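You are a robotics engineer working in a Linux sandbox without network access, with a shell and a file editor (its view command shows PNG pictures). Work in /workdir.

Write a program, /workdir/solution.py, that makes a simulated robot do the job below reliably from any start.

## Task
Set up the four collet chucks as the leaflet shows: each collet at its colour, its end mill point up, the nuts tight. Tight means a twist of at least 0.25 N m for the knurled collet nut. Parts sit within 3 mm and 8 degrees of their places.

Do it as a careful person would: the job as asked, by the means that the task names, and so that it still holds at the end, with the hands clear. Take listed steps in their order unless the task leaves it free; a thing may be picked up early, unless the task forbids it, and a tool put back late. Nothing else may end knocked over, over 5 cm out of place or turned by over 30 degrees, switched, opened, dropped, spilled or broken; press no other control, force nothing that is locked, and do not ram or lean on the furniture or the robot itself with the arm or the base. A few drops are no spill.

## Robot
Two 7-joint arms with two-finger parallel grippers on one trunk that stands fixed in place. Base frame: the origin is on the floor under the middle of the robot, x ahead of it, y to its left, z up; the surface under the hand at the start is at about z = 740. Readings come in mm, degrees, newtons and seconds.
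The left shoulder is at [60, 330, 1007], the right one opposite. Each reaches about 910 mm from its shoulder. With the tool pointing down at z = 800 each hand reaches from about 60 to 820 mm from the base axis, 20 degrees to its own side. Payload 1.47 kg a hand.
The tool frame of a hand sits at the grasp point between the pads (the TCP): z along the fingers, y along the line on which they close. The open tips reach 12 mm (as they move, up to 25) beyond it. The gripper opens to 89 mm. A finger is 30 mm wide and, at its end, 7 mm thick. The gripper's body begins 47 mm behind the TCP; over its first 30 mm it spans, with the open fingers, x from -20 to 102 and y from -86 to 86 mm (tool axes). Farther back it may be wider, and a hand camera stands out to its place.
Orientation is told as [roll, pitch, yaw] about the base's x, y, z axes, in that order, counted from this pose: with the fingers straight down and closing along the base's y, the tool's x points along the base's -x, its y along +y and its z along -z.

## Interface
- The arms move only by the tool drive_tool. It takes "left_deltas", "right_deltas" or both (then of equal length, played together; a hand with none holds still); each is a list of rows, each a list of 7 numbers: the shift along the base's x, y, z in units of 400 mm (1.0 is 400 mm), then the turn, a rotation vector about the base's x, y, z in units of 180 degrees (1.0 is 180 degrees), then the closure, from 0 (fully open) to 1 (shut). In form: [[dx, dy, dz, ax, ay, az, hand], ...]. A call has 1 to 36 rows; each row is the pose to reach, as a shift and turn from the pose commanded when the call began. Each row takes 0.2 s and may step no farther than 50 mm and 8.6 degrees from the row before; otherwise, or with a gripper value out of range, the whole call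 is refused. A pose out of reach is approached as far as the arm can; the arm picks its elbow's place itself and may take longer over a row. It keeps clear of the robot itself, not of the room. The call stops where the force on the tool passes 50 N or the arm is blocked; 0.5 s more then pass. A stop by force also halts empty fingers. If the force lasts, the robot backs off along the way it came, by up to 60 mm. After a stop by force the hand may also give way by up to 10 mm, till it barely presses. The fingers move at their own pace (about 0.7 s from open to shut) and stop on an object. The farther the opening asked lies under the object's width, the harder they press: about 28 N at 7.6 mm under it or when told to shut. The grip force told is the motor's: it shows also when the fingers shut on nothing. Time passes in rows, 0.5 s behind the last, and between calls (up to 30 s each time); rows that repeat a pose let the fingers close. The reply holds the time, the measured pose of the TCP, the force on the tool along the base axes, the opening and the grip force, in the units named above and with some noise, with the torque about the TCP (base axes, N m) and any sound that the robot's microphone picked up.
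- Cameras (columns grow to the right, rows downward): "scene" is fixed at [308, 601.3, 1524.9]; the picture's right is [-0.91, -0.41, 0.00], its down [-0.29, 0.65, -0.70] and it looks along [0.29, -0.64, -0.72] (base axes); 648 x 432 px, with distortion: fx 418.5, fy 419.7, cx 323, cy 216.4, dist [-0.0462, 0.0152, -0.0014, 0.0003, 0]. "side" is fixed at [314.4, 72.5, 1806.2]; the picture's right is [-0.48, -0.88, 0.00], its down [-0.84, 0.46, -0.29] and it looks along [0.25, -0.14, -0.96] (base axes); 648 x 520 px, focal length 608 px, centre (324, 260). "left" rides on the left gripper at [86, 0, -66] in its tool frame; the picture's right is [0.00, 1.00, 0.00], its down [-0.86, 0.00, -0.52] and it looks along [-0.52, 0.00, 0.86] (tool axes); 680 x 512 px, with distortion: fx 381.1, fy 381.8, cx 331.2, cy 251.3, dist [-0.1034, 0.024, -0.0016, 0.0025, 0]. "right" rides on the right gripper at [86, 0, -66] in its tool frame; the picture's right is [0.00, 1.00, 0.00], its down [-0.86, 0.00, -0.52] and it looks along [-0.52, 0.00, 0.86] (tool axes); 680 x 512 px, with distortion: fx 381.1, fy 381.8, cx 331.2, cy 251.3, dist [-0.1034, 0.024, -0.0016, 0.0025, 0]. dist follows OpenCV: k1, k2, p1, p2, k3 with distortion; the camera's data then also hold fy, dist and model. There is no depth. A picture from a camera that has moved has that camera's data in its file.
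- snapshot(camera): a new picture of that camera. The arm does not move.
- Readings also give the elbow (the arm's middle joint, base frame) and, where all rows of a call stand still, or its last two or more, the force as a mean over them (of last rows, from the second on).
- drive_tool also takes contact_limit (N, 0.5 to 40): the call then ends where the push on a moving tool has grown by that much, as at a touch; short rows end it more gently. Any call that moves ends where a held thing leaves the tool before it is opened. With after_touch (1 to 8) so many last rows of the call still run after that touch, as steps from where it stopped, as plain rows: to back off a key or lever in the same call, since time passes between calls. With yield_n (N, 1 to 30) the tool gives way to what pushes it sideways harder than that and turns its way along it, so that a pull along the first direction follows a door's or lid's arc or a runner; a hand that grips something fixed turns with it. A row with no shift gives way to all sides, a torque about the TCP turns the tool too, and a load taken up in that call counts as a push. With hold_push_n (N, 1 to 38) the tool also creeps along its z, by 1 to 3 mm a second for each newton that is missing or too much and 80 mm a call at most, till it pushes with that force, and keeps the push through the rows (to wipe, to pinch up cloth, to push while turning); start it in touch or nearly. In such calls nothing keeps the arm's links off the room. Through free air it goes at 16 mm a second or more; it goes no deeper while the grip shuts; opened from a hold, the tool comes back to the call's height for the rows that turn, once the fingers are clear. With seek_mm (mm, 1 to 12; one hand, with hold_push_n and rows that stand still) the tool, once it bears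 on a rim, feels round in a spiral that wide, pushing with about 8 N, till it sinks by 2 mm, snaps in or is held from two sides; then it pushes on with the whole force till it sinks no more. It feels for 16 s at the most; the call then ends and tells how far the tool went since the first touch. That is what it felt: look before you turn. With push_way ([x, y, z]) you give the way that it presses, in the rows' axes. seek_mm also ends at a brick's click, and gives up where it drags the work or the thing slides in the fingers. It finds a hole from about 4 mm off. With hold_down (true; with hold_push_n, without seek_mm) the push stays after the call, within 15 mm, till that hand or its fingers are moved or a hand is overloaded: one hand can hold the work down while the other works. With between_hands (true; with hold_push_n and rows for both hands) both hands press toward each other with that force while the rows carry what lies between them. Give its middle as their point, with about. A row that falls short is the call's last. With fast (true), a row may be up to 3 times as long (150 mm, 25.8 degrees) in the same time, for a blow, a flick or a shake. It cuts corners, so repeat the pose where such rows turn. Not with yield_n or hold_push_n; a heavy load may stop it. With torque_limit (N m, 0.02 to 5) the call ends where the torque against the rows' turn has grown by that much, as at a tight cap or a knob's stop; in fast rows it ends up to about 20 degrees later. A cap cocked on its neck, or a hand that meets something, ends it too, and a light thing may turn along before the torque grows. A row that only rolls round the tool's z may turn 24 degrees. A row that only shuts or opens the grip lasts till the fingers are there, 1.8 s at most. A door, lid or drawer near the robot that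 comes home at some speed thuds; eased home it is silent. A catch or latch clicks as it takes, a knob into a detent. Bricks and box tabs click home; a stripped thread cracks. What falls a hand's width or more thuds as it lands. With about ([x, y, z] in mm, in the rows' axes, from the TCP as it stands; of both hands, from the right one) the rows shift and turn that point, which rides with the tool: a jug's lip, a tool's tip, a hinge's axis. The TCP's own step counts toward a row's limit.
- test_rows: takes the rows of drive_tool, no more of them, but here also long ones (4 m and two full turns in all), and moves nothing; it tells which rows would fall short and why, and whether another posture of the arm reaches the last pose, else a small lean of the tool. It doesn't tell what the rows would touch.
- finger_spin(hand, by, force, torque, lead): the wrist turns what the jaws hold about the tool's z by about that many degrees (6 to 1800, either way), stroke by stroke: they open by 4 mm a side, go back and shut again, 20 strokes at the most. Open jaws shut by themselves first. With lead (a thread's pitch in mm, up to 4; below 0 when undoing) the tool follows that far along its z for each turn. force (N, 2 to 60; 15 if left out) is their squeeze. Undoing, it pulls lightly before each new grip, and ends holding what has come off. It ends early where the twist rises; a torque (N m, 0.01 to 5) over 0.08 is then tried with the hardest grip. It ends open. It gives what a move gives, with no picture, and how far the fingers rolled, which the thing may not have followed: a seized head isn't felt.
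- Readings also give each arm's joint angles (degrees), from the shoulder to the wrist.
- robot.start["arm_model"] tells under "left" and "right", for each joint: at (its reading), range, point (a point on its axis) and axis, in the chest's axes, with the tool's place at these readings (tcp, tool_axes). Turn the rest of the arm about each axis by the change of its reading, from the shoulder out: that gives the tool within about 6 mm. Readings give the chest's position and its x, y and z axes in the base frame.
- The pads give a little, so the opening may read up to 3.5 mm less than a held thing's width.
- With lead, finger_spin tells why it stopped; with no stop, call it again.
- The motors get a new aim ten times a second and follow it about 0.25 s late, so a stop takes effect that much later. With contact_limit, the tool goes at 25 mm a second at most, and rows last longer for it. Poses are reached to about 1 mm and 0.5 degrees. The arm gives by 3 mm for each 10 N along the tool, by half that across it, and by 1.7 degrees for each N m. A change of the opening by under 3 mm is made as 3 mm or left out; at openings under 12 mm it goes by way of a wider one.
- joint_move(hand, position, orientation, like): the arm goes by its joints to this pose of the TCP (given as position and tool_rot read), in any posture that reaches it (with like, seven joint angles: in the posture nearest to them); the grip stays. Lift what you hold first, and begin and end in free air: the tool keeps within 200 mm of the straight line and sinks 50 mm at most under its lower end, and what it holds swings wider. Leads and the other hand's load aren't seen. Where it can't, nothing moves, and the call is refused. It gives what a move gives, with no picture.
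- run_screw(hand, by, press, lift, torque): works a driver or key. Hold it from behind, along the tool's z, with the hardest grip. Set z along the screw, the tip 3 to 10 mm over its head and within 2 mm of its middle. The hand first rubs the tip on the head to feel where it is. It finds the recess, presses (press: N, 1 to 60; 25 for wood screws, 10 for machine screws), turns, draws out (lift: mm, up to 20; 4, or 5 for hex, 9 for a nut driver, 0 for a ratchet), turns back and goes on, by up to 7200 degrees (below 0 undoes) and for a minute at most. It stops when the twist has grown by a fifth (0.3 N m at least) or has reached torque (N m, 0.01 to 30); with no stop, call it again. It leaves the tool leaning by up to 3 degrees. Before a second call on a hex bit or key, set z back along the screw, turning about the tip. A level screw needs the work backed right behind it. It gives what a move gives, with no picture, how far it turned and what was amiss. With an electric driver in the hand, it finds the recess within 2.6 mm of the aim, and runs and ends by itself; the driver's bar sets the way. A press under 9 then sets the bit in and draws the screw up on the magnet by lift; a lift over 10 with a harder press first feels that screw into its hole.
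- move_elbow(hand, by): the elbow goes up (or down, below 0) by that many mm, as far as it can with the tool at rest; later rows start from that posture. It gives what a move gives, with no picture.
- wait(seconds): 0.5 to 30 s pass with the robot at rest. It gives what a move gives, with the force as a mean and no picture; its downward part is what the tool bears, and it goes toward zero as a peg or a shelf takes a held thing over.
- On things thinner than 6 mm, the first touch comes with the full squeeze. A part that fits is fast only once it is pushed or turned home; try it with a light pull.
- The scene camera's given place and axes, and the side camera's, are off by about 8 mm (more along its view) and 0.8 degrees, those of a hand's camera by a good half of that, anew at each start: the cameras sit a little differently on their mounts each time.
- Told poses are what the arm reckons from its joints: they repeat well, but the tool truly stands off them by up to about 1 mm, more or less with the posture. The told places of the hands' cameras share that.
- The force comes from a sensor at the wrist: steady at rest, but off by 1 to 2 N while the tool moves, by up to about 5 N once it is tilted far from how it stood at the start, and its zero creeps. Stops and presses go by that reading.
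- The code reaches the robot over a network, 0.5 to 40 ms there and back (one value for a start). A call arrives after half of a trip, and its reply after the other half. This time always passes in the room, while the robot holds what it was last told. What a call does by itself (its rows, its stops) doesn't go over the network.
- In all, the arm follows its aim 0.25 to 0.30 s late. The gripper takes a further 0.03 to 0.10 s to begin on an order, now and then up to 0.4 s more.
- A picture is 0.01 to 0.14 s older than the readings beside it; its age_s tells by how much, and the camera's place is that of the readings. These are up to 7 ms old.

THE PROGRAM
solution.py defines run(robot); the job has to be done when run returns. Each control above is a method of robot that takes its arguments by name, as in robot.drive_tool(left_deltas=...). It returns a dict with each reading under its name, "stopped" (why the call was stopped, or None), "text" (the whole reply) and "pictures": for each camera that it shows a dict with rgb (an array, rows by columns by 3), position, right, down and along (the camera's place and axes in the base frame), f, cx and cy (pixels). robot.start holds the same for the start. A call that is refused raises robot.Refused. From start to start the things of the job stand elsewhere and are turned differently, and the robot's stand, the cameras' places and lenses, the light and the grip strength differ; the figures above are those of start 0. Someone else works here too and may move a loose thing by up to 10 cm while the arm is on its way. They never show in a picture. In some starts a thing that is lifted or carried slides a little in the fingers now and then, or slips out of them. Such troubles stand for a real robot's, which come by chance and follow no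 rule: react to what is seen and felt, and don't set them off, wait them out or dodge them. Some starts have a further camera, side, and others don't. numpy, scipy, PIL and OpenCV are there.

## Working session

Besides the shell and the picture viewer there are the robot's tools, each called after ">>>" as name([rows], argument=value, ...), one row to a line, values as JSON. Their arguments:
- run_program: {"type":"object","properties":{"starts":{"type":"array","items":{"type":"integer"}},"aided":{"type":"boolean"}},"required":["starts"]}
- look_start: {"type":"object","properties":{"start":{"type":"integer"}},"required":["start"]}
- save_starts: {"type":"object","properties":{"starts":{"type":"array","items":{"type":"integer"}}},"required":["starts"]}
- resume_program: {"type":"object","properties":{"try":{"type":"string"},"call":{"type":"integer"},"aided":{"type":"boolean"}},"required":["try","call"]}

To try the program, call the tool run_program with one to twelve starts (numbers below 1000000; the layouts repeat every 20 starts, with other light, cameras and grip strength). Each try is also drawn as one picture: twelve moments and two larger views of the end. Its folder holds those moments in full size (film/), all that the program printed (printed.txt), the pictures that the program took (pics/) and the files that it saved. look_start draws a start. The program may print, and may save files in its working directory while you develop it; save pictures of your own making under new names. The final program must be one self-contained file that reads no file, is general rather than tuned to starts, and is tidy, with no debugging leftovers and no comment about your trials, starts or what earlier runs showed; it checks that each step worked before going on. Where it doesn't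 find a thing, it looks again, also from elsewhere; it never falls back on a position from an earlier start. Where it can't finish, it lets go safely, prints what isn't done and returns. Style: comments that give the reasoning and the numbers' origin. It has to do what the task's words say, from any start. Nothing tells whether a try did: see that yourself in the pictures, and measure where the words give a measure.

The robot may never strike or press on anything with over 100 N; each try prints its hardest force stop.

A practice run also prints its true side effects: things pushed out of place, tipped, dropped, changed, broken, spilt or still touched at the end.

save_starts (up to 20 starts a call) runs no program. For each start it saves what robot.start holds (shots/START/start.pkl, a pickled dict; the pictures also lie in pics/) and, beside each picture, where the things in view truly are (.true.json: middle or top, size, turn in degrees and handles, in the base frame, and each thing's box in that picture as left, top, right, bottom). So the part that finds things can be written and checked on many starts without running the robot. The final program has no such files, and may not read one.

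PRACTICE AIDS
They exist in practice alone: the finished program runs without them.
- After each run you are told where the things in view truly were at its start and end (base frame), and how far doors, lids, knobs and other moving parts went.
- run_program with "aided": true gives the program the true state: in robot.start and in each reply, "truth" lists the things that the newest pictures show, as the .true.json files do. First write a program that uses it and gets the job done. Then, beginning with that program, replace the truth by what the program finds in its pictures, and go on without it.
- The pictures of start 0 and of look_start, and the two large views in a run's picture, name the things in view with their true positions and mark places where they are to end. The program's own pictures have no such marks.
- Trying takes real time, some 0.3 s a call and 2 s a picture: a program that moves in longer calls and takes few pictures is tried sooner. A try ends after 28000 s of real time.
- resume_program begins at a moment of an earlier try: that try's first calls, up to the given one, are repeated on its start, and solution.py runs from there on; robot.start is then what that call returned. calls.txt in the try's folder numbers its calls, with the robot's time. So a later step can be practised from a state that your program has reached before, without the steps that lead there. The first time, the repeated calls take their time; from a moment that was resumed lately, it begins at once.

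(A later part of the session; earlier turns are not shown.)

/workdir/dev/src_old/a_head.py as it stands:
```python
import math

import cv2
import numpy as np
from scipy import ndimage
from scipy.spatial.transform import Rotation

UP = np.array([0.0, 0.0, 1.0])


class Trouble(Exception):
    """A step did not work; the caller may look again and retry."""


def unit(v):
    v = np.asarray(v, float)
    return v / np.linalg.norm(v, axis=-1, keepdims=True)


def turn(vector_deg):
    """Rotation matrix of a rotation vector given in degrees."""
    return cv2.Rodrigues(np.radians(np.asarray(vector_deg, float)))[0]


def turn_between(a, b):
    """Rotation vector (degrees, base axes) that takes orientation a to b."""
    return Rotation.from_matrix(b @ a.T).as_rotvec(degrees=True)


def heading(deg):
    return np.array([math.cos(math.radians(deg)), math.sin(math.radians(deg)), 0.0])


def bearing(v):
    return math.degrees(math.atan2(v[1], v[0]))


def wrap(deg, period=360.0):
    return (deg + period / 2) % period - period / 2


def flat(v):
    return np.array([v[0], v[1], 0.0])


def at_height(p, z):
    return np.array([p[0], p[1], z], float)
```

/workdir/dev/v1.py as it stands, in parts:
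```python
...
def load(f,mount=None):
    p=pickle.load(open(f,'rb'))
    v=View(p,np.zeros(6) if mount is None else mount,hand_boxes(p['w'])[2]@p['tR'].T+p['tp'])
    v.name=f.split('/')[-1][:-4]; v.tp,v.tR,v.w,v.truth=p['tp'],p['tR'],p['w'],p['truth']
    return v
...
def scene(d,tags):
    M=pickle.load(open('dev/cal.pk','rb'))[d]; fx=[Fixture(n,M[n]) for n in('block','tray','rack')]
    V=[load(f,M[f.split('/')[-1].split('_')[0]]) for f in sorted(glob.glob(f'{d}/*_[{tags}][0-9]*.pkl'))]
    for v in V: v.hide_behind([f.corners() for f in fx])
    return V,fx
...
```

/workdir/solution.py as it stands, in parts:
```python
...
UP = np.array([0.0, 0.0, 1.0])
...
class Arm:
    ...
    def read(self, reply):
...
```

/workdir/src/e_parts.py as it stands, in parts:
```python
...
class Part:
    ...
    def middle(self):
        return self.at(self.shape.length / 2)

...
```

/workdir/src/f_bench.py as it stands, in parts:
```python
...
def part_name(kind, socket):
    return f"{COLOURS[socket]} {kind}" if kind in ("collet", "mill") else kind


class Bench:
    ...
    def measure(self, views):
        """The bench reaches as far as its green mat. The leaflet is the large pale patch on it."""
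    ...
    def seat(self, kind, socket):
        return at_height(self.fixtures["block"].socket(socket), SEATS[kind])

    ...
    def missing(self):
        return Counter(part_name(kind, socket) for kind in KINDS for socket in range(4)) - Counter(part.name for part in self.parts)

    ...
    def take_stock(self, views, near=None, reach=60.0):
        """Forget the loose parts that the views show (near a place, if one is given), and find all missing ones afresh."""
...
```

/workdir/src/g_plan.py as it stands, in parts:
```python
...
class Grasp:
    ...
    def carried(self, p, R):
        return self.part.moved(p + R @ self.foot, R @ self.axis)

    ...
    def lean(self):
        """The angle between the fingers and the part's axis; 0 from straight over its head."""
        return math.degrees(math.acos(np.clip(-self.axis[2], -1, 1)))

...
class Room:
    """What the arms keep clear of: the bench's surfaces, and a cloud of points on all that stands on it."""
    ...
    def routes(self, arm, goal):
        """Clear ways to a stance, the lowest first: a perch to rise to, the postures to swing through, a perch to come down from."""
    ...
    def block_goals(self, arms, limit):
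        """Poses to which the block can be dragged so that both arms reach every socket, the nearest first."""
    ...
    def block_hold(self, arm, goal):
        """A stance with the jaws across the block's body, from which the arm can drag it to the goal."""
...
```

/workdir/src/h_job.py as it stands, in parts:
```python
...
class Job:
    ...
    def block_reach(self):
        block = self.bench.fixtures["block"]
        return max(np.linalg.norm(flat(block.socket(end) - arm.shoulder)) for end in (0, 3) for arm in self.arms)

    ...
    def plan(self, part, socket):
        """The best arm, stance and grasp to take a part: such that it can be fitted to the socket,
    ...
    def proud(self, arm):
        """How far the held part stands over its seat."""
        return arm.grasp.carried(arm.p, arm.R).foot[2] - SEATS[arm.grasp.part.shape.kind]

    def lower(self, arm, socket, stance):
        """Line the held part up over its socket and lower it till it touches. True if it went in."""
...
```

```bash
cd /workdir && cat > dev/tail.py <<'E'


# ================= development logging
import pickle, time, traceback, os
np.set_printoptions(precision=1, suppress=True, linewidth=220)
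cv2.setNumThreads(1)
_LOG = open('log.txt', 'w'); _S = dict(depth=0, n=0, calls=0, clock=0, truth=[], t0=time.time(), job=None)
_NM = {'collet chuck':'chuck','knurled collet nut':'nut','six millimetre end mill':'red mill','eight millimetre end mill':'yellow mill','ten millimetre end mill':'green mill','twelve millimetre end mill':'blue mill'}
def log(*a): print(f"{_S['calls']:4d} {_S['clock']:6.1f} " + ' ' * _S['depth'], *a, file=_LOG, flush=True)
def _tilt(p): return round(math.degrees(math.acos(np.clip(p.axis[2], -1, 1))))
def _true(p):
    t = [t for t in _S['truth'] if _NM.get(t['name'], t['name']) == p.name]
    if not t: return ''
    t = min(t, key=lambda t: np.linalg.norm(p.middle() - t['centre'])); return f" err{p.middle() - t['centre']} T{t['tilt']}"
def _fmt(x):
    if isinstance(x, Part): return f"<{x.name} {x.middle()} t{_tilt(x)} s{x.score:.2f}{'!' * x.sure}>"
    if isinstance(x, Arm): return x.side
    if isinstance(x, Stance): return f"[c{x.cost:.1f} {x.p} z{(x.R[:,2]*10).round().astype(int)} q{None if x.q is None else x.q.round().astype(int)}]"
    if isinstance(x, Grasp): return f"G({x.part.name} foot{x.foot} ax{x.axis*57.3} o{x.opening})"
    if isinstance(x, Fixture): return f"{x.name}{x.pose}"
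    if isinstance(x, View): return f"v{x.n}"
    if isinstance(x, (list, tuple)): return '(' + ' '.join(_fmt(y) for y in x[:5]) + ')'
    if isinstance(x, float): return f"{x:.2f}"
    return str(x)
def _wrap(cls, name, before=True, extra=None):
    f = getattr(cls, name)
    def g(self, *a, **k):
        if before: log(name, *map(_fmt, a))
        _S['depth'] += 1; t = time.process_time()
        try: r = f(self, *a, **k)
        finally: _S['depth'] -= 1
        t = time.process_time() - t
        if r is not None or extra or not before: log(' =' if before else name + ' =', _fmt(r), extra(self, *a) if extra else '', f'cpu{t:.1f}' if t > 1 else '')
        return r
    setattr(cls, name, g)
for _n in ('survey', 'inspect', 'drag', 'take', 'set_down', 'put_in', 'lower', 'plan', 'park', 'tighten'): _wrap(Job, _n)
_wrap(Job, 'advance')
_wrap(Job, 'calibrate', extra=lambda s, a: f"{a.mount} {_fmt(s.bench.fixtures['block'])} true{[(t['centre'],t['yaw']) for t in _S['truth'] if 'block' in t['name']]}")
_wrap(Job, 'check_hold', False, lambda s, a, v: _fmt(a.grasp) + _true(a.grasp.carried(a.p, a.R)))
_wrap(Job, 'find_keys', False, lambda s, a: f"proud {s.proud(a):.1f} q{a.q.round()}")
_wrap(Job, 'close_on', False, lambda s, a, p, *_: f"w{a.width} off{a.p - p}")
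_wrap(Job, 'height_seen', False, lambda s, a, p, k: f"mark {_S.get('mark'):.2f}" + _true(p))
_wrap(Job, 'let_go', False)
_wrap(Bench, 'track', False, lambda s, f, v: _fmt(f))
_wrap(Bench, 'locate', False, lambda s, n, v: _fmt(s.fixtures.get(n)))
_wrap(Fixture, 'calibrate', False)
_wrap(Bench, 'measure', False, lambda s, v: f"{s.low} {s.high}")
_wrap(Bench, 'take_stock', False, lambda s, *a: ' '.join(_fmt(p) for p in s.parts if not p.sure) + f" | weakest {min([p.score for p in s.parts if p.sure and p.socket is None] or [9]):.2f} missing {dict(s.missing())}")
_slide = Bench.slide
def _sl(self, part, views, reach, *a):
    f = part.foot; r = _slide(self, part, views, reach, *a); _S['mark'] = r
    if reach == 4.5: log('confirm', f'{r:.2f}', part.foot - f, _true(part))
    return r
Bench.slide = _sl
_shoot = Job.shoot
class _Spy:
    def __init__(s, r): s.r = r; s.start = r.start; s.Refused = r.Refused
    def __getattr__(s, n):
        def f(**k):
            try: r = getattr(s.r, n)(**k)
            except s.Refused as e: _S['calls'] += 1; log('REFUSED', n, str(e)[:300], k if n == 'joint_move' else ''); raise
            _S['calls'] += 1; _S['clock'] = r.get('clock', _S['clock'])
            if n == 'snapshot': _S['pic'] = r['pictures'][k['camera']]; _S['truth'] = r.get('truth') or []; return r
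            h = k.get('hand') or ('left' if 'left_deltas' in k else 'right'); q = np.array(r[h + '_joint angles'])
            opts = {a: b for a, b in k.items() if a in ('contact_limit', 'hold_push_n', 'seek_mm', 'torque_limit', 'by')}
            if n == 'joint_move' and np.abs(q - k['like']).max() > 4: log('posture off', (q - k['like']).round(), np.array(k['like']).round())
            if r['stopped'] or 'hold_push_n' in k or n == 'finger_spin':
                log(n, opts, r[h + '_position'], 'F', r[h + '_force'], 'M', r[h + '_moment'], 'w', r[h + '_grip_width'], str(r['stopped'])[-110:], r.get('fingers rolled', ''), q.round() if n == 'finger_spin' else '')
            if 'sound' in r['text'].lower(): log('SOUND', [l for l in r['text'].split('\n') if 'sound' in l.lower()])
            return r
        return f
def _sh(self, arm):
    v = _shoot(self, arm); v.n = _S['n']; _S['n'] += 1; pic = dict(_S['pic']); rgb = pic.pop('rgb')
    cv2.imwrite(f'v{v.n:03d}.png', np.asarray(rgb)[:, :, ::-1]); b = self.bench
    pic.update(tp=arm.p, tR=arm.R, w=arm.width, truth=_S['truth'], side=arm.side, q=arm.q, mount=arm.mount.copy(), calls=_S['calls'],
               grasp=arm.grasp and (arm.grasp.part.name, arm.grasp.foot, arm.grasp.axis, arm.grasp.width, arm.grasp.opening),
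               fixtures={n: f.pose for n, f in b.fixtures.items()}, parts=[(p.name, p.foot, p.axis, p.score, p.sure, p.socket) for p in b.parts])
    pickle.dump(pic, open(f'v{v.n:03d}.pk', 'wb'))
    if b.mat.any() and not os.path.exists('bench.pk'): pickle.dump((b.low, b.high, b.mat, b.leaflet), open('bench.pk', 'wb'))
    return v
Job.shoot = _sh
_print = print
def print(*a, **k):
    if 'file' not in k: log('PRINT', *a)
    _print(*a, **k)
def run(robot):
    pickle.dump({k: v for k, v in robot.start.items() if k != 'pictures'}, open('start.pk', 'wb'))
    try: Job(_Spy(robot)).run()
    except Exception: log(traceback.format_exc()); raise
    finally:
        import resource
        log('END real', round(time.time() - _S['t0']), 'cpu', round(time.process_time()), 'MB', resource.getrusage(0).ru_maxrss // 1000, 'pictures', _S['n'])
E
cat > dev/mk.sh <<'E'
#!/bin/bash
cd /workdir; cat src/[a-h]_*.py "$@" > solution.py; python3 -m py_compile solution.py
E
cat > dev/ex26.py <<'E'
exec(open('dev/v1.py').read())
class Rb: pass
M=pickle.load(open('dev/cal.pk','rb'))
d=sys.argv[1]; r=Rb(); r.start=pickle.load(open(f'shots/0/start.pkl','rb')); J=Job(r); B=J.bench
V,fx=scene(d,'so'); B.fixtures={f.name:f for f in fx}; B.measure(V); B.take_stock(V)
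t=time.time(); room=Room(B); print('reach',J.block_reach()); G=room.block_goals(J.arms,COMFORT); print(B.fixtures['block'].pose,G[:3],time.time()-t)
if G:
    for a in J.arms: s=room.block_hold(a,G[0]); print(a.side,s and (s.cost,s.p,s.q),time.time()-t)
    B.fixtures['block'].pose=G[0]
for kind in KINDS:
    for k in range(4):
        p=next(p for p in B.parts if p.name==part_name(kind,k) and p.socket is None); t=time.time(); pl=J.plan(p,k); how='direct'
        if not pl: pl=J.plan(p,None); how='regrasp'
        if pl:
            a,s,g=pl; t1=time.time(); rt=next(Room(B).routes(a,s),None)
            print(p.name,p.middle().round(),p.axis[2].round(1),how,a.side,round(s.cost,1),s.q.round(),'lean',round(g.lean()),g.foot,g.opening,'t',round(t1-t,1),round(time.time()-t1,1),rt and (rt[0].cost,len(rt[1]),round(rt[2].cost)))
        else: print(p.name,p.middle(),'NO PLAN',time.time()-t)
        p.socket=k; p.foot=B.seat(kind,k); p.axis=UP
E
python dev/ex26.py runs/011_start12; python dev/ex26.py runs/013_start24
```

```text
reach 768.3617504398227
[587.14  91.18   9.71] [array([503.14,  19.18,   9.71]), array([491.14,  31.18,   9.71]), array([479.14,  55.18,   9.71])] 0.27109551429748535
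left (np.float64(0.8758577452734264), array([587.14,  91.18, 780.  ]), array([24.35, 26.14,  0.  , 98.37,  0.  , 55.48, 34.07])) 0.42266106605529785
right (np.float64(0.8616729958873521), array([587.14,  91.18, 780.  ]), array([38.65, 47.36,  0.  , 63.62, -0.  , 69.02, 28.93])) 0.5767238140106201
chuck [651. 433. 808.] 1.0 direct left 0.4 [-10.  28.   0.  90.   0.  62. -52.] lean 0 [-0.   -0.   94.55] 52 t 1.6 0.1 (0, 1, 0)
chuck [659. 354. 808.] 1.0 direct left 0.4 [ -2.  28.   0.  90.   0.  62. -59.] lean 0 [-0.   -0.   94.55] 52 t 1.0 0.1 (0, 1, 0)
chuck [572. 426. 808.] 1.0 direct left 0.4 [-11.  14.   0. 111.   0.  55. -52.] lean 0 [-0.   -0.   94.55] 52 t 0.7 0.0 (0, 1, 0)
chuck [506. 315. 762.] -0.0 direct right 3.4 [ 63.  50.   0.  77. -63.  36. -84.] lean 45 [-58.86   0.    79.68] 52 t 3.5 0.1 (0, 1, 0)
red collet [ 637. -196.  763.] 1.0 direct right 0.5 [13. 31.  0. 96. -0. 53. 55.] lean 0 [-0.   -0.   46.38] 45.4 t 0.6 0.3 (0, 1, 170)
yellow collet [ 770. -370.  757.] 1.0 direct right 2.9 [ -1.  47.   0.  73. -13.  49.  48.] lean 15 [-9.57 -0.   48.59] 45.4 t 2.4 0.2 (0, 2, 0)
green collet [ 637. -128.  763.] 1.0 direct right 0.4 [19. 34.  0. 90. -0. 55. 61.] lean 0 [-0.   -0.   46.38] 45.4 t 0.3 0.1 (0, 1, 0)
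blue collet [ 637. -264.  763.] 1.0 direct right 0.5 [ 7. 29.  0. 99. -0. 52. 63.] lean 0 [-0.   -0.   46.38] 45.4 t 0.3 0.3 (0, 2, 0)
red mill [ 697. -264.  774.] 1.0 direct right 0.5 [ 6. 39.  0. 79. -0. 61. 62.] lean 0 [-0.   -0.   59.67] 26 t 5.4 0.4 (0, 2, 0)
yellow mill [ 697. -128.  778.] 1.0 direct right 0.4 [18. 46.  0. 68. -0. 67. 59.] lean 0 [-0.   -0.   65.77] 28 t 2.5 0.3 (0, 1, 170)
green mill [ 697. -332.  782.] 1.0 direct right 0.4 [-0. 38.  0. 80. -0. 62. 56.] lean 0 [-0.   -0.   74.85] 30 t 0.3 0.3 (0, 2, 0)
blue mill [ 697. -196.  788.] 1.0 direct right 0.5 [12. 40.  0. 73. -0. 66. 53.] lean 0 [-0.   -0.   85.92] 32 t 0.5 0.3 (0, 1, 170)
nut [ 571. -128.  767.] 1.0 direct right 1.5 [ 22.  24.   0. 108.  -0.  48.  63.] lean 0 [-0.   -0.   29.67] 62 t 1.4 0.1 (0, 1, 0)
nut [ 553. -285.  767.] 1.0 direct right 1.4 [  5.  15.   0. 121.  -0.  43.  92.] lean 0 [-0.   -0.   26.67] 62 t 1.0 0.2 (0, 1, 170)
nut [ 570. -210.  767.] 1.0 direct right 0.8 [ 13.  20.   0. 115.  -0.  45.  10.] lean 0 [-0.   -0.   26.67] 62 t 0.5 0.2 (0, 1, 170)
nut [ 511. -363.  751.] 1.0 direct right 3.4 [  1.  16.   0. 121. -14.  54. 142.] lean 15 [-4.78 -0.   29.52] 62 t 2.9 0.2 (0, 1, 230)
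reach 774.8774320138476
[563.6  111.71 223.2 ] [array([479.6 ,  27.71, 223.2 ]), array([467.6 ,  39.71, 223.2 ]), array([491.6 ,  15.71, 223.2 ])] 0.26994967460632324
left None 0.4191126823425293
right None 0.5730242729187012
chuck [659. 331. 808.] 1.0 direct left 0.4 [ -0.  28.   0.  90.   0.  62. -57.] lean 0 [-0.   -0.   94.55] 52 t 1.2 0.1 (0, 1, 0)
chuck [659. 410. 808.] 1.0 direct left 0.5 [ -8.  29.   0.  88.   0.  62. -64.] lean 0 [-0.   -0.   94.55] 52 t 1.1 0.1 (0, 1, 3)
chuck [580. 410. 808.] 1.0 direct left 0.5 [ -9.  14.   0. 110.   0.  55. -65.] lean 0 [-0.   -0.   94.55] 52 t 0.9 0.0 (0, 1, 0)
chuck [475. 355. 792.] 1.0 direct left 0.5 [ -4.  -4.   0. 136.   0.  48. -60.] lean 0 [-0.   -0.   94.55] 52 t 0.3 0.0 (0, 1, 0)
red collet [ 636. -196.  763.] 1.0 direct right 0.5 [13. 31.  0. 96. -0. 53. 55.] lean 0 [-0.   -0.   46.38] 45.4 t 0.6 0.2 (0, 1, 120)
yellow collet [ 735. -434.  757.] 1.0 direct right 5.9 [  14.   53.  -30.   68.   10.   62. -103.] lean 15 [ 9.57 -0.   48.59] 45.4 t 1.9 0.4 (25, 2, 230)
green collet [ 636. -128.  763.] 1.0 direct right 0.4 [19. 34.  0. 90. -0. 55. 61.] lean 0 [-0.   -0.   46.38] 45.4 t 0.3 0.1 (0, 1, 0)
blue collet [ 636. -264.  763.] 1.0 direct right 0.5 [  7.  29.   0. 100.  -0.  52.  63.] lean 0 [-0.   -0.   46.38] 45.4 t 0.3 0.3 (0, 2, 0)
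red mill [ 696. -264.  774.] 1.0 direct right 0.5 [ 6. 39.  0. 80. -0. 61. 63.] lean 0 [-0.   -0.   59.67] 26 t 5.0 0.3 (0, 2, 0)
yellow mill [ 696. -128.  778.] 1.0 direct right 0.4 [18. 46.  0. 68. -0. 67. 59.] lean 0 [-0.   -0.   65.77] 28 t 2.1 0.3 (0, 1, 170)
green mill [ 696. -332.  782.] 1.0 direct right 0.4 [-0. 37.  0. 80. -0. 62. 56.] lean 0 [-0.   -0.   74.85] 30 t 0.3 0.3 (0, 2, 0)
blue mill [ 696. -196.  788.] 1.0 direct right 0.5 [12. 40.  0. 74. -0. 66. 53.] lean 0 [-0.   -0.   85.92] 32 t 0.2 0.2 (0, 1, 170)
nut [ 570. -128.  767.] 1.0 direct right 1.5 [ 22.  24.   0. 108.  -0.  48.  63.] lean 0 [-0.   -0.   29.67] 62 t 1.5 0.1 (0, 1, 0)
nut [ 479. -186.  751.] -1.0 regrasp left 2.2 [ 65.  54.   0.  67. -47.  74. -62.] lean 135 [ 4.37 -0.   16.05] 62 t 4.6 0.1 (0, 1, 0)
nut [ 497. -378.  751.] 1.0 direct right 3.5 [ 24.  10. -30. 134.   8.  38.  14.] lean 0 [-0.   -0.   26.67] 62 t 2.3 0.3 (170, 2, 0)
nut [ 566. -281.  767.] 1.0 direct right 1.8 [  5.  28.   0. 100.   1.  67.   2.] lean 15 [ 4.78 -0.   29.52] 62 t 4.7 0.3 (0, 2, 0)
```

```bash
cd /workdir && wc -l src/* dev/tail.py && cat src/a_head.py src/b_arm.py
```

```text
    64 src/a_head.py
   165 src/b_arm.py
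   158 src/c_view.py
   115 src/d_things.py
   234 src/e_parts.py
   259 src/f_bench.py
   297 src/g_plan.py
   440 src/h_job.py
    92 dev/tail.py
  1824 total
import itertools
import math
from collections import Counter, namedtuple
from functools import lru_cache

import cv2
import numpy as np
from scipy import ndimage
from scipy.spatial.transform import Rotation

AHEAD, LEFT, UP = np.eye(3)


class Trouble(Exception):
    """A step did not work; the caller may look again and retry."""


def unit(v):
    v = np.asarray(v, float)
    return v / np.linalg.norm(v, axis=-1, keepdims=True)


def turn(vector_deg):
    """Rotation matrix of a rotation vector given in degrees."""
    return cv2.Rodrigues(np.radians(np.asarray(vector_deg, float)))[0]


def turn_between(a, b):
    """Rotation vector (degrees, base axes) that takes orientation a to b."""
    return np.degrees(cv2.Rodrigues(b @ a.T)[0].ravel())


def heading(deg):
    return np.array([math.cos(math.radians(deg)), math.sin(math.radians(deg)), 0.0])


def bearing(v):
    return math.degrees(math.atan2(v[1], v[0]))


def wrap(deg, period=360.0):
    return (deg + period / 2) % period - period / 2


def flat(v):
    return np.array([v[0], v[1], 0.0])


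def at_height(p, z):
    return np.array([p[0], p[1], z], float)


def ramp(x, low, high):
    return np.clip((x - low) / (high - low), 0, 1)


def box_corners(low, high):
    return np.array(list(itertools.product(*zip(low, high))), float)


def frames_about(axis, toward):
    """Rows: the direction across each axis that is nearest to toward, the other one across, and the axis."""
    first = unit(toward - np.sum(toward * axis, axis=-1, keepdims=True) * axis + 1e-7 * np.array([1, 2, 3]))
    return np.stack([first, np.cross(axis, first), axis], axis=-2)

# ---------------------------------------------------------------- the arms

FINGERS_DOWN = np.diag([-1.0, 1.0, -1.0])
FULL_OPENING = 89.0
CAMERA_PLACE = np.array([86.0, 0.0, -66.0])                                         # in the tool frame
CAMERA_AXES = np.array([[0, 1, 0], [-0.857, 0, -0.515], [-0.515, 0, 0.857]]).T      # right, down, along
LINK_RADIUS = 48.0


def tool_axes(yaw, lean=0.0):
    """Fingers down, turned by yaw; a lean above 0 lifts the camera's side."""
    return turn(UP * yaw) @ turn(LEFT * lean) @ FINGERS_DOWN


def tip_reach(opening):
    """How far the tips stand beyond the TCP: 12 mm open, 25 mm at most, on a 55 mm link."""
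    return math.sqrt(55.0 ** 2 - (opening / 2 - 9.0) ** 2) - 30.0


@lru_cache(maxsize=None)
def hand_boxes(opening):
    """The hand as boxes in its tool frame, measured in pictures of it: low corners, high corners, all corners."""
    tip, half = tip_reach(opening), opening / 2
    boxes = [((-26, -50, -150), (26, 50, -44)),      # palm
             ((-40, -40, -200), (40, 40, -75)),      # motor and wrist
             ((-58, -25, -118), (-30, 25, -80)),     # plug
             ((38, -22, -126), (110, 22, -62))]      # camera
    for low, high in (((-15, half, tip - 24), (15, half + 8, tip)),             # finger tip
                      ((-15, half, tip - 62), (15, half + 15, tip - 24)),       # finger
                      ((-19, half - 8, -85), (19, half + 42, tip - 58))):       # knuckle
        boxes += [(low, high), ((low[0], -high[1], low[2]), (high[0], -low[1], high[2]))]
    return *np.array(boxes).transpose(1, 0, 2), np.array([box_corners(*box) for box in boxes])


class Arm:
    def __init__(self, robot, side):
        self.robot, self.side = robot, side
        model = robot.start["arm_model"][side]
        chest = np.array(robot.start["chest position"], float)
        self.model_angles, self.limits = np.array(model["at"], float), np.array(model["range"], float)
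        self.points, self.axes = np.array(model["point"], float) + chest, unit(model["axis"])
        self.model_tcp = np.array(model["tcp"], float) + chest
        self.model_tool = Rotation.from_matrix(np.array(model["tool_axes"], float).T).as_matrix()
        self.shoulder = self.points[0]
        self.sense = float(np.sign(self.axes[0][2]))   # the two arms count their lengthwise joints opposite ways
        self.mount = np.zeros(6)                       # how far its camera sits off the told place: shift and turn
        self.grasp = None
        self.read(robot.start)
        self.aim_p, self.aim_R, self.opening = self.p, self.R, FULL_OPENING

    def read(self, reply):
        def get(name):
            return np.array(reply[f"{self.side}_{name}"], float)

        self.p, self.q, self.width = get("position"), get("joint angles"), float(get("grip_width"))
        self.R = Rotation.from_euler("xyz", get("tool_rot"), degrees=True).as_matrix() @ FINGERS_DOWN
        return reply

    def forward(self, q):
        """TCP, tool axes, and each joint's point and axis at the joint angles q."""
        R, t = np.eye(3), np.zeros(3)
        points, axes = [], []
        for point, axis, change in zip(self.points, self.axes, q - self.model_angles):
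            points.append(R @ point + t)
            axes.append(R @ axis)
            R = R @ turn(axis * change)
            t = points[-1] - R @ point
        return R @ self.model_tcp + t, R @ self.model_tool, np.array(points), np.array(axes)

    def links(self, q):
        """Middles of spheres round the elbow, which bulges to the right, the forearm and the wrist."""
        _, _, points, axes = self.forward(q)
        return np.array([points[3], points[3] - 90 * axes[3], (points[3] + points[5]) / 2,
                         points[5] - 57 * axes[5], points[5] + 22 * axes[5]])

    def posture(self, p, R, seed):
        """Joint angles for a pose, found from a seed whose third joint stays; None if they aren't well within range."""
        q, free = np.array(seed, float), [0, 1, 3, 4, 5, 6]
        for _ in range(20):
            at, axes_now, points, axes = self.forward(q)
            error = np.r_[p - at, 200 * np.radians(turn_between(axes_now, R))]   # 200 mm a radian weighs a turn like a shift
            if np.linalg.norm(error) < 1.0:
                q = wrap(q)
                # The elbow is straight at 23 degrees, and the wrist's axes line up at 0.
                usable = np.all((q > self.limits[:, 0] + 8) & (q < self.limits[:, 1] - 8)) and q[3] > 40 and abs(q[5]) > 15
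                return q if usable else None
            J = np.c_[np.cross(axes, at - points), 200 * axes][free].T
            step = np.degrees(np.linalg.solve(J.T @ J + 100 * np.eye(6), J.T @ error))
            q[free] += step * min(1.0, 40 / np.abs(step).max())
        return None

    def postures(self, p, R):
        """Postures for a pose: with the elbow straight up, then swung to either side."""
        # The wrist lies 247 mm behind the TCP and 76 mm off the tool's axis, 645 mm from the shoulder at the most.
        behind = p - 247 * R[:, 2] - self.shoulder
        along = behind @ R[:, 2]
        if math.hypot(along, math.sqrt(behind @ behind - along ** 2) - 76) > 645:
            return
        for swivel in (0, -30, 30, -60, 60):
            seed = np.array([self.sense * bearing(behind) - 0.8 * swivel, 15, swivel, 100, 0, 65, 0], float)
            start = self.forward(seed)[1]
            seed[6] = self.sense * turn_between(start, R) @ start[:, 2]
            q = self.posture(p, R, seed)
            if q is not None:
                yield q

    def drive(self, poses, opening=None, **options):
        """Play (position, axes) poses as rows, keeping track of the commanded pose. Tells why it stopped, if it did."""
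        if opening is not None:
            self.opening = opening
        for first in range(0, len(poses), 36):
            batch = poses[first:first + 36]
            rows = [[*((p - self.aim_p) / 400), *(turn_between(self.aim_R, R) / 180), 1 - self.opening / FULL_OPENING] for p, R in batch]
            stop = self.read(self.robot.drive_tool(**{f"{self.side}_deltas": rows}, **options))["stopped"]
            self.aim_p, self.aim_R = (self.p, self.R) if stop or "hold_push_n" in options else batch[-1]
            if stop:
                return self.mind(stop)
        return None

    def mind(self, stop):
        if stop and "left the tool" in stop:
            self.grasp = None
            raise Trouble(f"the part slipped out of the {self.side} hand")
        return stop

    def line(self, p=None, R=None, step=30.0, angle=8.0):
        """Poses along a straight line from the commanded pose."""
        shift = np.zeros(3) if p is None else p - self.aim_p
        swing = np.zeros(3) if R is None else turn_between(self.aim_R, R)
        n = max(1, math.ceil(np.linalg.norm(shift) / step), math.ceil(np.linalg.norm(swing) / angle))
        return [(self.aim_p + shift * i / n, turn(swing * i / n) @ self.aim_R) for i in range(1, n + 1)]

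    def move(self, p=None, R=None, opening=None, step=30.0):
        """A straight move through free air, which has to arrive."""
        stop = self.drive(self.line(p, R, step), opening)
        gap, twist = self.p - self.aim_p, turn_between(self.aim_R, self.R)
        # What is left between the measured and the commanded pose goes into the books; scatter counts only half.
        self.aim_p = self.aim_p + gap * (0.5 if np.linalg.norm(gap) < 1.5 else 1.0)
        self.aim_R = turn(twist * (0.5 if np.linalg.norm(twist) < 0.8 else 1.0)) @ self.aim_R
        if stop or np.linalg.norm(gap) > 12:
            raise Trouble(f"the {self.side} hand didn't arrive: {stop or 'out of reach'}")

    def feel(self, p, limit):
        """Go slowly toward p until something pushes back with the limit (N). True if something did."""
        return bool(self.drive(self.line(p, step=5.0), contact_limit=limit))

    def grip(self, opening):
        self.drive([(self.aim_p, self.aim_R)], opening)

    def swing(self, q):
        """Go straight in joint angles, in stretches short enough for the tool to stay near a straight line."""
        count = math.ceil(max(np.abs(q - self.q)[:6].max(), 1) / 50)
        for like in np.linspace(self.q, q, count + 1)[1:]:
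            p, R, _, _ = self.forward(like)
            orientation = Rotation.from_matrix(R @ FINGERS_DOWN).as_euler("xyz", degrees=True)
            stop = self.read(self.robot.joint_move(hand=self.side, position=list(p), orientation=list(orientation), like=list(like)))["stopped"]
            self.aim_p, self.aim_R = self.p, self.R
            if self.mind(stop):
                raise Trouble(f"the {self.side} arm was stopped: {stop}")

    def spin(self, **options):
        reply = self.read(self.robot.finger_spin(hand=self.side, **options))
        self.aim_p, self.aim_R, self.opening = self.p, self.R, min(self.width, FULL_OPENING)
        return reply
```

```bash
cd /workdir && cat src/c_view.py src/d_things.py
```

```text
# ---------------------------------------------------------------- pictures

# Colours as (log R/G, log B/G) with their spread; these ratios hardly change with the light.
TINTS = {"red": (0.82, -0.09, 0.22), "yellow": (0.17, -1.0, 0.22), "green": (-0.55, -0.42, 0.15),
         "blue": (-0.37, 0.47, 0.22), "gold": (0.2, -0.7, 0.22), "wood": (0.26, -0.25, 0.12),
         "mat": (-0.24, -0.1, 0.12), "grey": (0.01, -0.02, 0.12)}


class View:
    """A hand camera's picture without distortion, and where it was taken from."""

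    BORDER = 36  # the corners move out this far when the distortion is taken away

    def __init__(self, picture, mount, hand):
        """mount: the camera's shared correction (shift, turn). hand: the corners of the hand's boxes."""
        self.mount = mount
        self.told_place = np.array(picture["position"], float)
        self.told_axes = Rotation.from_matrix(np.array([picture[k] for k in ("right", "down", "along")], float).T).as_matrix()
        lens = np.array([[picture["f"], 0, picture["cx"]], [0, picture.get("fy", picture["f"]), picture["cy"]], [0, 0, 1]], float)
        self.lens = lens.copy()
        self.lens[:2, 2] += self.BORDER
        height, width = picture["rgb"].shape[:2]
        size = (width + 2 * self.BORDER, height + 2 * self.BORDER)
        u, v = cv2.initUndistortRectifyMap(lens, np.array(picture.get("dist", [0.0] * 5), float), None, self.lens, size, cv2.CV_32FC1)
        rgb = cv2.remap(np.asarray(picture["rgb"], np.uint8), u, v, cv2.INTER_CUBIC, borderMode=cv2.BORDER_REPLICATE)
        # Logarithms make an edge on a black nut count as much as one on a bright face; 12 counts damp the grain.
        logs = np.log(cv2.GaussianBlur(rgb.astype(np.float32), (0, 0), 0.7) + 12)
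        self.logs = np.round((logs - 2.4) * 79).astype(np.uint8)
        self.free = np.uint8(255) * ((u > 2) & (u < width - 3) & (v > 2) & (v < height - 3))
        for corners in hand:
            self.paint(self.free, corners, 0)
        self.free = cv2.erode(self.free, np.ones((7, 7), np.uint8))
        self.cover, self.maps = 255 - self.free, {}

    def pose(self, mount=None):
        mount = self.mount if mount is None else mount
        return self.told_place + self.told_axes @ mount[:3], self.told_axes @ turn(mount[3:])

    def project(self, points, mount=None):
        place, axes = self.pose(mount)
        lens = self.lens @ axes.T
        image = points.reshape(-1, 3) @ lens.T.astype(points.dtype) - (lens @ place).astype(points.dtype)
        return (image[:, :2] / np.maximum(image[:, 2:], 1e-3)).reshape(*points.shape[:-1], 2)

    def plane(self, corner, z, cell):
        """The mapping from a level raster, with rows along x and columns along y, to the picture."""
        place, axes = self.pose()
        return self.lens @ axes.T @ np.c_[cell * LEFT, cell * AHEAD, np.r_[corner, z] - place]

    @staticmethod
    def pick(image, pixels):
        """The image's values at (column, row) pairs; 0 outside."""
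        pixels = np.clip(pixels, -9, 9999).astype(np.float32)
        values = cv2.remap(image, pixels.reshape(-1, pixels.shape[-2], 2), None, cv2.INTER_LINEAR)
        return values.reshape(pixels.shape[:-1] + image.shape[2:]).astype(np.float32)

    def paint(self, image, points, value):
        """Fill the outline of a convex thing in the image."""
        place, axes = self.pose()
        points = points[(points - place) @ axes[:, 2] > 5]
        if len(points) > 2:
            cv2.fillConvexPoly(image, cv2.convexHull(np.round(self.project(points)).astype(np.int32)), value)

    def hide_behind(self, solids):
        """Note for each pixel the height (in mm over 700) under which these convex things hide others."""
        cover = np.zeros_like(self.free)
        for points in sorted(solids, key=lambda points: points[:, 2].max()):
            self.paint(cover, points, min(round(points[:, 2].max()) - 701, 255))
        self.cover = np.maximum(cover, 255 - self.free)

    def shows(self, points, pixels=None):
        pixels = self.project(points) if pixels is None else pixels
        return self.pick(255 - self.cover, pixels) > np.maximum(955 - points[..., 2], 1)

    def likeness(self, colour):
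        """Map (0 to 255) of how much each pixel looks like a colour, like "dark" or "bright" metal,
        or "foreign", which is anything but mat and wood."""
        if colour == "foreign":
            return 255 - np.maximum(self.likeness("mat"), self.likeness("wood"))
        if colour not in self.maps:
            logs = self.logs.astype(np.float32) / 79
            red, blue = logs[..., 0] - logs[..., 1], logs[..., 2] - logs[..., 1]
            r, b, spread = TINTS.get(colour, TINTS["grey"])
            value = np.exp(-0.5 * np.square((np.square(red - r) + np.square(blue - b)) / spread ** 2 / 2))
            if colour not in TINTS:
                # The green mat is the yardstick for brightness.
                mat = (self.likeness("mat") > 128) & (self.free > 0)
                light = logs[..., 1] - (np.median(logs[..., 1][mat]) if mat.sum() > 5000 else 2.45)
                value = ramp(-light, 0.2, 0.7) * np.maximum(value, ramp(-light, 1.0, 1.3)) if colour == "dark" \
                    else ramp(light, -0.15, 0.3) * value
            self.maps[colour] = np.uint8(255 * value)
        return self.maps[colour]

    def edge_field(self, blur):
        """Edge directions as doubled angles (cos, sin), from -127 to 127: plain texture averages out."""
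        if blur not in self.maps:
            logs = self.logs.astype(np.float32) / 79
            gx, gy = cv2.Scharr(logs, -1, 1, 0) / 32, cv2.Scharr(logs, -1, 0, 1) / 32
            xx, yy, xy = (cv2.GaussianBlur(cv2.transform(g, np.full((1, 3), 1 / 3)), (0, 0), 0.7) for g in (gx * gx, gy * gy, gx * gy))
            field = np.dstack([xx - yy, 2 * xy]) / (xx + yy + 0.04 ** 2)[..., None]  # slopes under 4 % a pixel are faint
            self.maps[blur] = np.uint8(128.5 + 127 * cv2.GaussianBlur(field, (0, 0), blur))
        return self.maps[blur]

    def find_edges(self, pixels, along, reach):
        """For pixels on a model's edges: the nearest clear edge across each, within reach (pixels).
        Gives the edge's pixel, the direction across it and a weight (0 where there is none)."""
        across = along @ np.array([[0.0, 1.0], [-1.0, 0.0]])
        steps = np.arange(-reach - 1.5, reach + 1.51, 0.5)
        line = pixels[:, None] + steps[:, None] * across[:, None]
        profile = sum(self.pick(self.logs, line + k * along[:, None]) for k in (-1.2, 0, 1.2)) / (3 * 79)
        slope = np.sqrt(np.mean(np.square(profile[:, 3:] - profile[:, :-3]), axis=2)) / 1.5
        steps = steps[:-3] + 0.75
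        peaks = (slope[:, 1:-1] >= slope[:, :-2]) & (slope[:, 1:-1] > slope[:, 2:])
        merit = peaks * np.sqrt(slope[:, 1:-1]) * np.exp(-0.5 * (steps[1:-1] / reach) ** 2)
        rows, best = np.arange(len(pixels)), merit.argmax(1) + 1
        before, top, after = (slope[rows, best + k] for k in (-1, 0, 1))
        offset = steps[best] + np.clip(0.25 * (before - after) / np.minimum(before - 2 * top + after, -1e-9), -0.5, 0.5)
        found = pixels + offset[:, None] * across
        weight = ramp(top, 0.015, 0.06) * (merit.max(1) > 0) * (self.pick(self.free, found) > 250)
        return found, across, weight


def fit_edges(views, values, edges, reaches, stiffness):
    """Move a model onto the edges in the pictures.
    edges(values, view) gives a function of the values and the camera's mount: the seen points and their tangents.
    stiffness holds each value to where it began (pixels a unit). Also gives the share of points that met an edge."""
    start, values = np.array(values, float), np.array(values, float)
    stiffness = np.broadcast_to(stiffness, start.shape) ** 2
    for reach in reaches:
        rows, gaps, weights = [], [], []
        for view in views:
            model = edges(values, view)
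            points, tangents, mount = model(values)
            pixels = view.project(points, mount)
            seen = view.shows(points, pixels)
            if np.sum(seen) < 4:
                continue
            along = unit(view.project(points + 0.1 * tangents, mount) - pixels + 1e-9)
            found, across, weight = view.find_edges(pixels[seen], along[seen], reach)

            def gap(changed):
                moved, _, mount = model(changed)
                return np.sum((view.project(moved[seen], mount) - found) * across, axis=1)

            gaps.append(gap(values))
            rows.append(np.array([(gap(values + 0.01 * step) - gaps[-1]) / 0.01 for step in np.eye(len(values))]).T)
            weights.append(weight)
        if not rows:
            return values, 0.0
        rows, gaps, weights = np.vstack(rows), np.concatenate(gaps), np.concatenate(weights)
        change = np.zeros(len(values))
        for _ in range(4):
            trust = weights / (1 + ((gaps + rows @ change) / (0.4 * reach)) ** 2)
            change = -np.linalg.solve(rows.T @ (trust[:, None] * rows) + np.diag(stiffness),
                                      rows.T @ (trust * gaps) + stiffness * (values - start))
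        values += change
    return values, float(np.mean(weights * (np.abs(gaps + rows @ change) < 1.2)))

# ---------------------------------------------------------------- block, tray and rack

TABLE = 740.0
COLOURS = ("red", "yellow", "green", "blue")   # along the block, which labels them 6, 8, 10 and 12 mm
SOCKETS = (-105.0, -35.0, 35.0, 105.0)
# Half length, half width and height of the top face, all measured in calibrated pictures.
FIXTURES = {"block": (140.0, 35.0, 802.0), "tray": (132.5, 94.0, 756.0), "rack": (85.0, 79.0, 804.0)}
BLOCK_PLATE = (152.0, 55.0, 748.0)
KEY_HEIGHT = 6.0                                     # two keys beside each socket take the slots in a chuck's flange
AREA = np.array([[200.0, -720.0], [960.0, 720.0]])   # what the two arms can see of the bench


def area_grid(cell):
    x, y = np.meshgrid(*(np.arange(*AREA[:, k], cell) for k in (0, 1)), indexing="ij")
    return np.dstack([x, y, np.zeros_like(x)])


def stroke(a, b, step=5.0):
    """Points and tangents on a straight edge in the plane z = 0, clear of its corners."""
    a, b = np.array([*a, 0.0]), np.array([*b, 0.0])
    n = max(1, round(np.linalg.norm(b - a) / step))
    return np.c_[a + np.outer((np.arange(n) + 0.5) / n, b - a), np.tile(unit(b - a), (n, 1))]


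def rectangle(a, b):
    corners = [(-a, -b), (a, -b), (a, b), (-a, b), (-a, -b)]
    return np.vstack([stroke(*pair) for pair in zip(corners, corners[1:])])


class Fixture:
    def __init__(self, name, pose):
        self.name, self.pose = name, np.array(pose, float)   # x, y and the yaw of its length
        self.length, self.width, self.top = FIXTURES[name]
        edges = [rectangle(self.length, self.width)]
        if name == "block":
            for x in SOCKETS:   # the colour tabs are 48 by 8 mm
                edges += [stroke((x - 24, -27), (x + 24, -27))]
                edges += [stroke((x + end, -28.5), (x + end, -33.5), 1.7) for end in (-24, 24)]
        self.edges = np.vstack(edges)

    def place(self, local, pose=None):
        """Base coordinates of points given from the middle of the top face."""
        x, y, yaw = self.pose if pose is None else pose
        return np.asarray(local, float) @ turn(UP * yaw).T + [x, y, self.top]

    def local(self, points):
        return (points - self.place([0, 0, 0])) @ turn(UP * self.pose[2])

    def socket(self, index):
        return self.place([SOCKETS[index], 0, 0])

    def corners(self):
        return self.place([[x * self.length, y * self.width, 0] for x, y in ((-1, -1), (1, -1), (1, 1), (-1, 1))])

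    def rims(self):
        """Points on the edges that a hand could brush."""
        rims = [self.place(self.edges[:, :3])]
        if self.name == "block":
            rims.append(self.place(rectangle(*BLOCK_PLATE[:2])[:, :3] + UP * (BLOCK_PLATE[2] - self.top)))
            rims.append(self.place([[x + dx, y, KEY_HEIGHT] for x in SOCKETS for dx in (-7, 0, 7) for y in (-24, -17, 17, 24)]))
        return np.vstack(rims)

    def fit(self, views, reaches, stiffness=0.1):
        """Move the pose onto the edges in the views; gives the share of the edges that was found."""
        def edges(_, view):
            return lambda pose: (self.place(self.edges[:, :3], pose), self.edges[:, 3:] @ turn(UP * pose[2]).T, view.mount)

        self.pose, share = fit_edges(views, self.pose, edges, reaches, stiffness)
        return share

    def calibrate(self, views):
        """Fit the pose together with the mount of the one camera that took the views.
        The mount may be 10 mm off, enough to mistake one edge for the next, so the fit begins from several guesses."""
        def edges(*_):
            return lambda v: (self.place(self.edges[:, :3], v[:3]), self.edges[:, 3:] @ turn(UP * v[2]).T, v[3:])

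        stiffness = [0.1] * 6 + [2.0] * 3
        guesses = np.r_[self.pose, views[0].mount] + np.random.default_rng(0).normal(size=(20, 9)) * [3, 3, 1, 3, 3, 6, 0, 0, 0]
        guesses[0] = np.r_[self.pose, views[0].mount]
        values = max((fit_edges(views, guess, edges, (10, 7, 5, 3), stiffness) for guess in guesses), key=lambda fit: fit[1])[0]
        values, share = fit_edges(views, values, edges, (3, 2, 1.5), stiffness)
        self.pose, views[0].mount[:] = values[:3], values[3:]
        return share


def find_fixture(name, views):
    """Slide the top face's pattern of colours over the bench at every turn. None if it fits nowhere."""
    a, b, top = FIXTURES[name]
    if name == "block":
        spots = [(colour, x + dx, -31, 1 / 12) for colour, x in zip(COLOURS, SOCKETS) for dx in (-16, 0, 16)]
    else:
        rim = [(x, y) for x in np.linspace(-1, 1, 6) for y in np.linspace(-1, 1, 6) if max(abs(x), abs(y)) == 1]
        spots = [("wood", x * (a - 9), y * (b - 9), 1 / 20) for x, y in rim]
        spots += [("wood", x * (a + 12), y * (b + 12), -1 / 20) for x, y in rim]
    cell = 4.0
    grid = area_grid(cell) + UP * top
    totals, count = {colour: 0.0 for colour, *_ in spots}, 1e-3
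    for view in views:
        pixels = view.project(grid)
        seen = view.pick(view.free, pixels) / 255
        count = count + seen
        for colour in totals:
            totals[colour] = totals[colour] + seen * view.pick(view.likeness(colour), pixels) / 255
    pad = 50
    layers = {colour: np.pad(cv2.GaussianBlur(total / np.maximum(count, 1), (0, 0), 1.0), pad) for colour, total in totals.items()}
    best = (-1.0, None)
    for yaw in range(0, 360 if name == "block" else 180, 2):
        score = np.zeros(grid.shape[:2], np.float32)
        for colour, x, y, weight in spots:
            i, j = pad + np.round((turn(UP * yaw) @ [x, y, 0])[:2] / cell).astype(int)
            score += weight * layers[colour][i:i + score.shape[0], j:j + score.shape[1]]
        at = np.unravel_index(score.argmax(), score.shape)
        best = max(best, (float(score[at]), (*grid[at][:2], yaw)))
    return Fixture(name, best[1]) if best[0] > 0.2 else None
```

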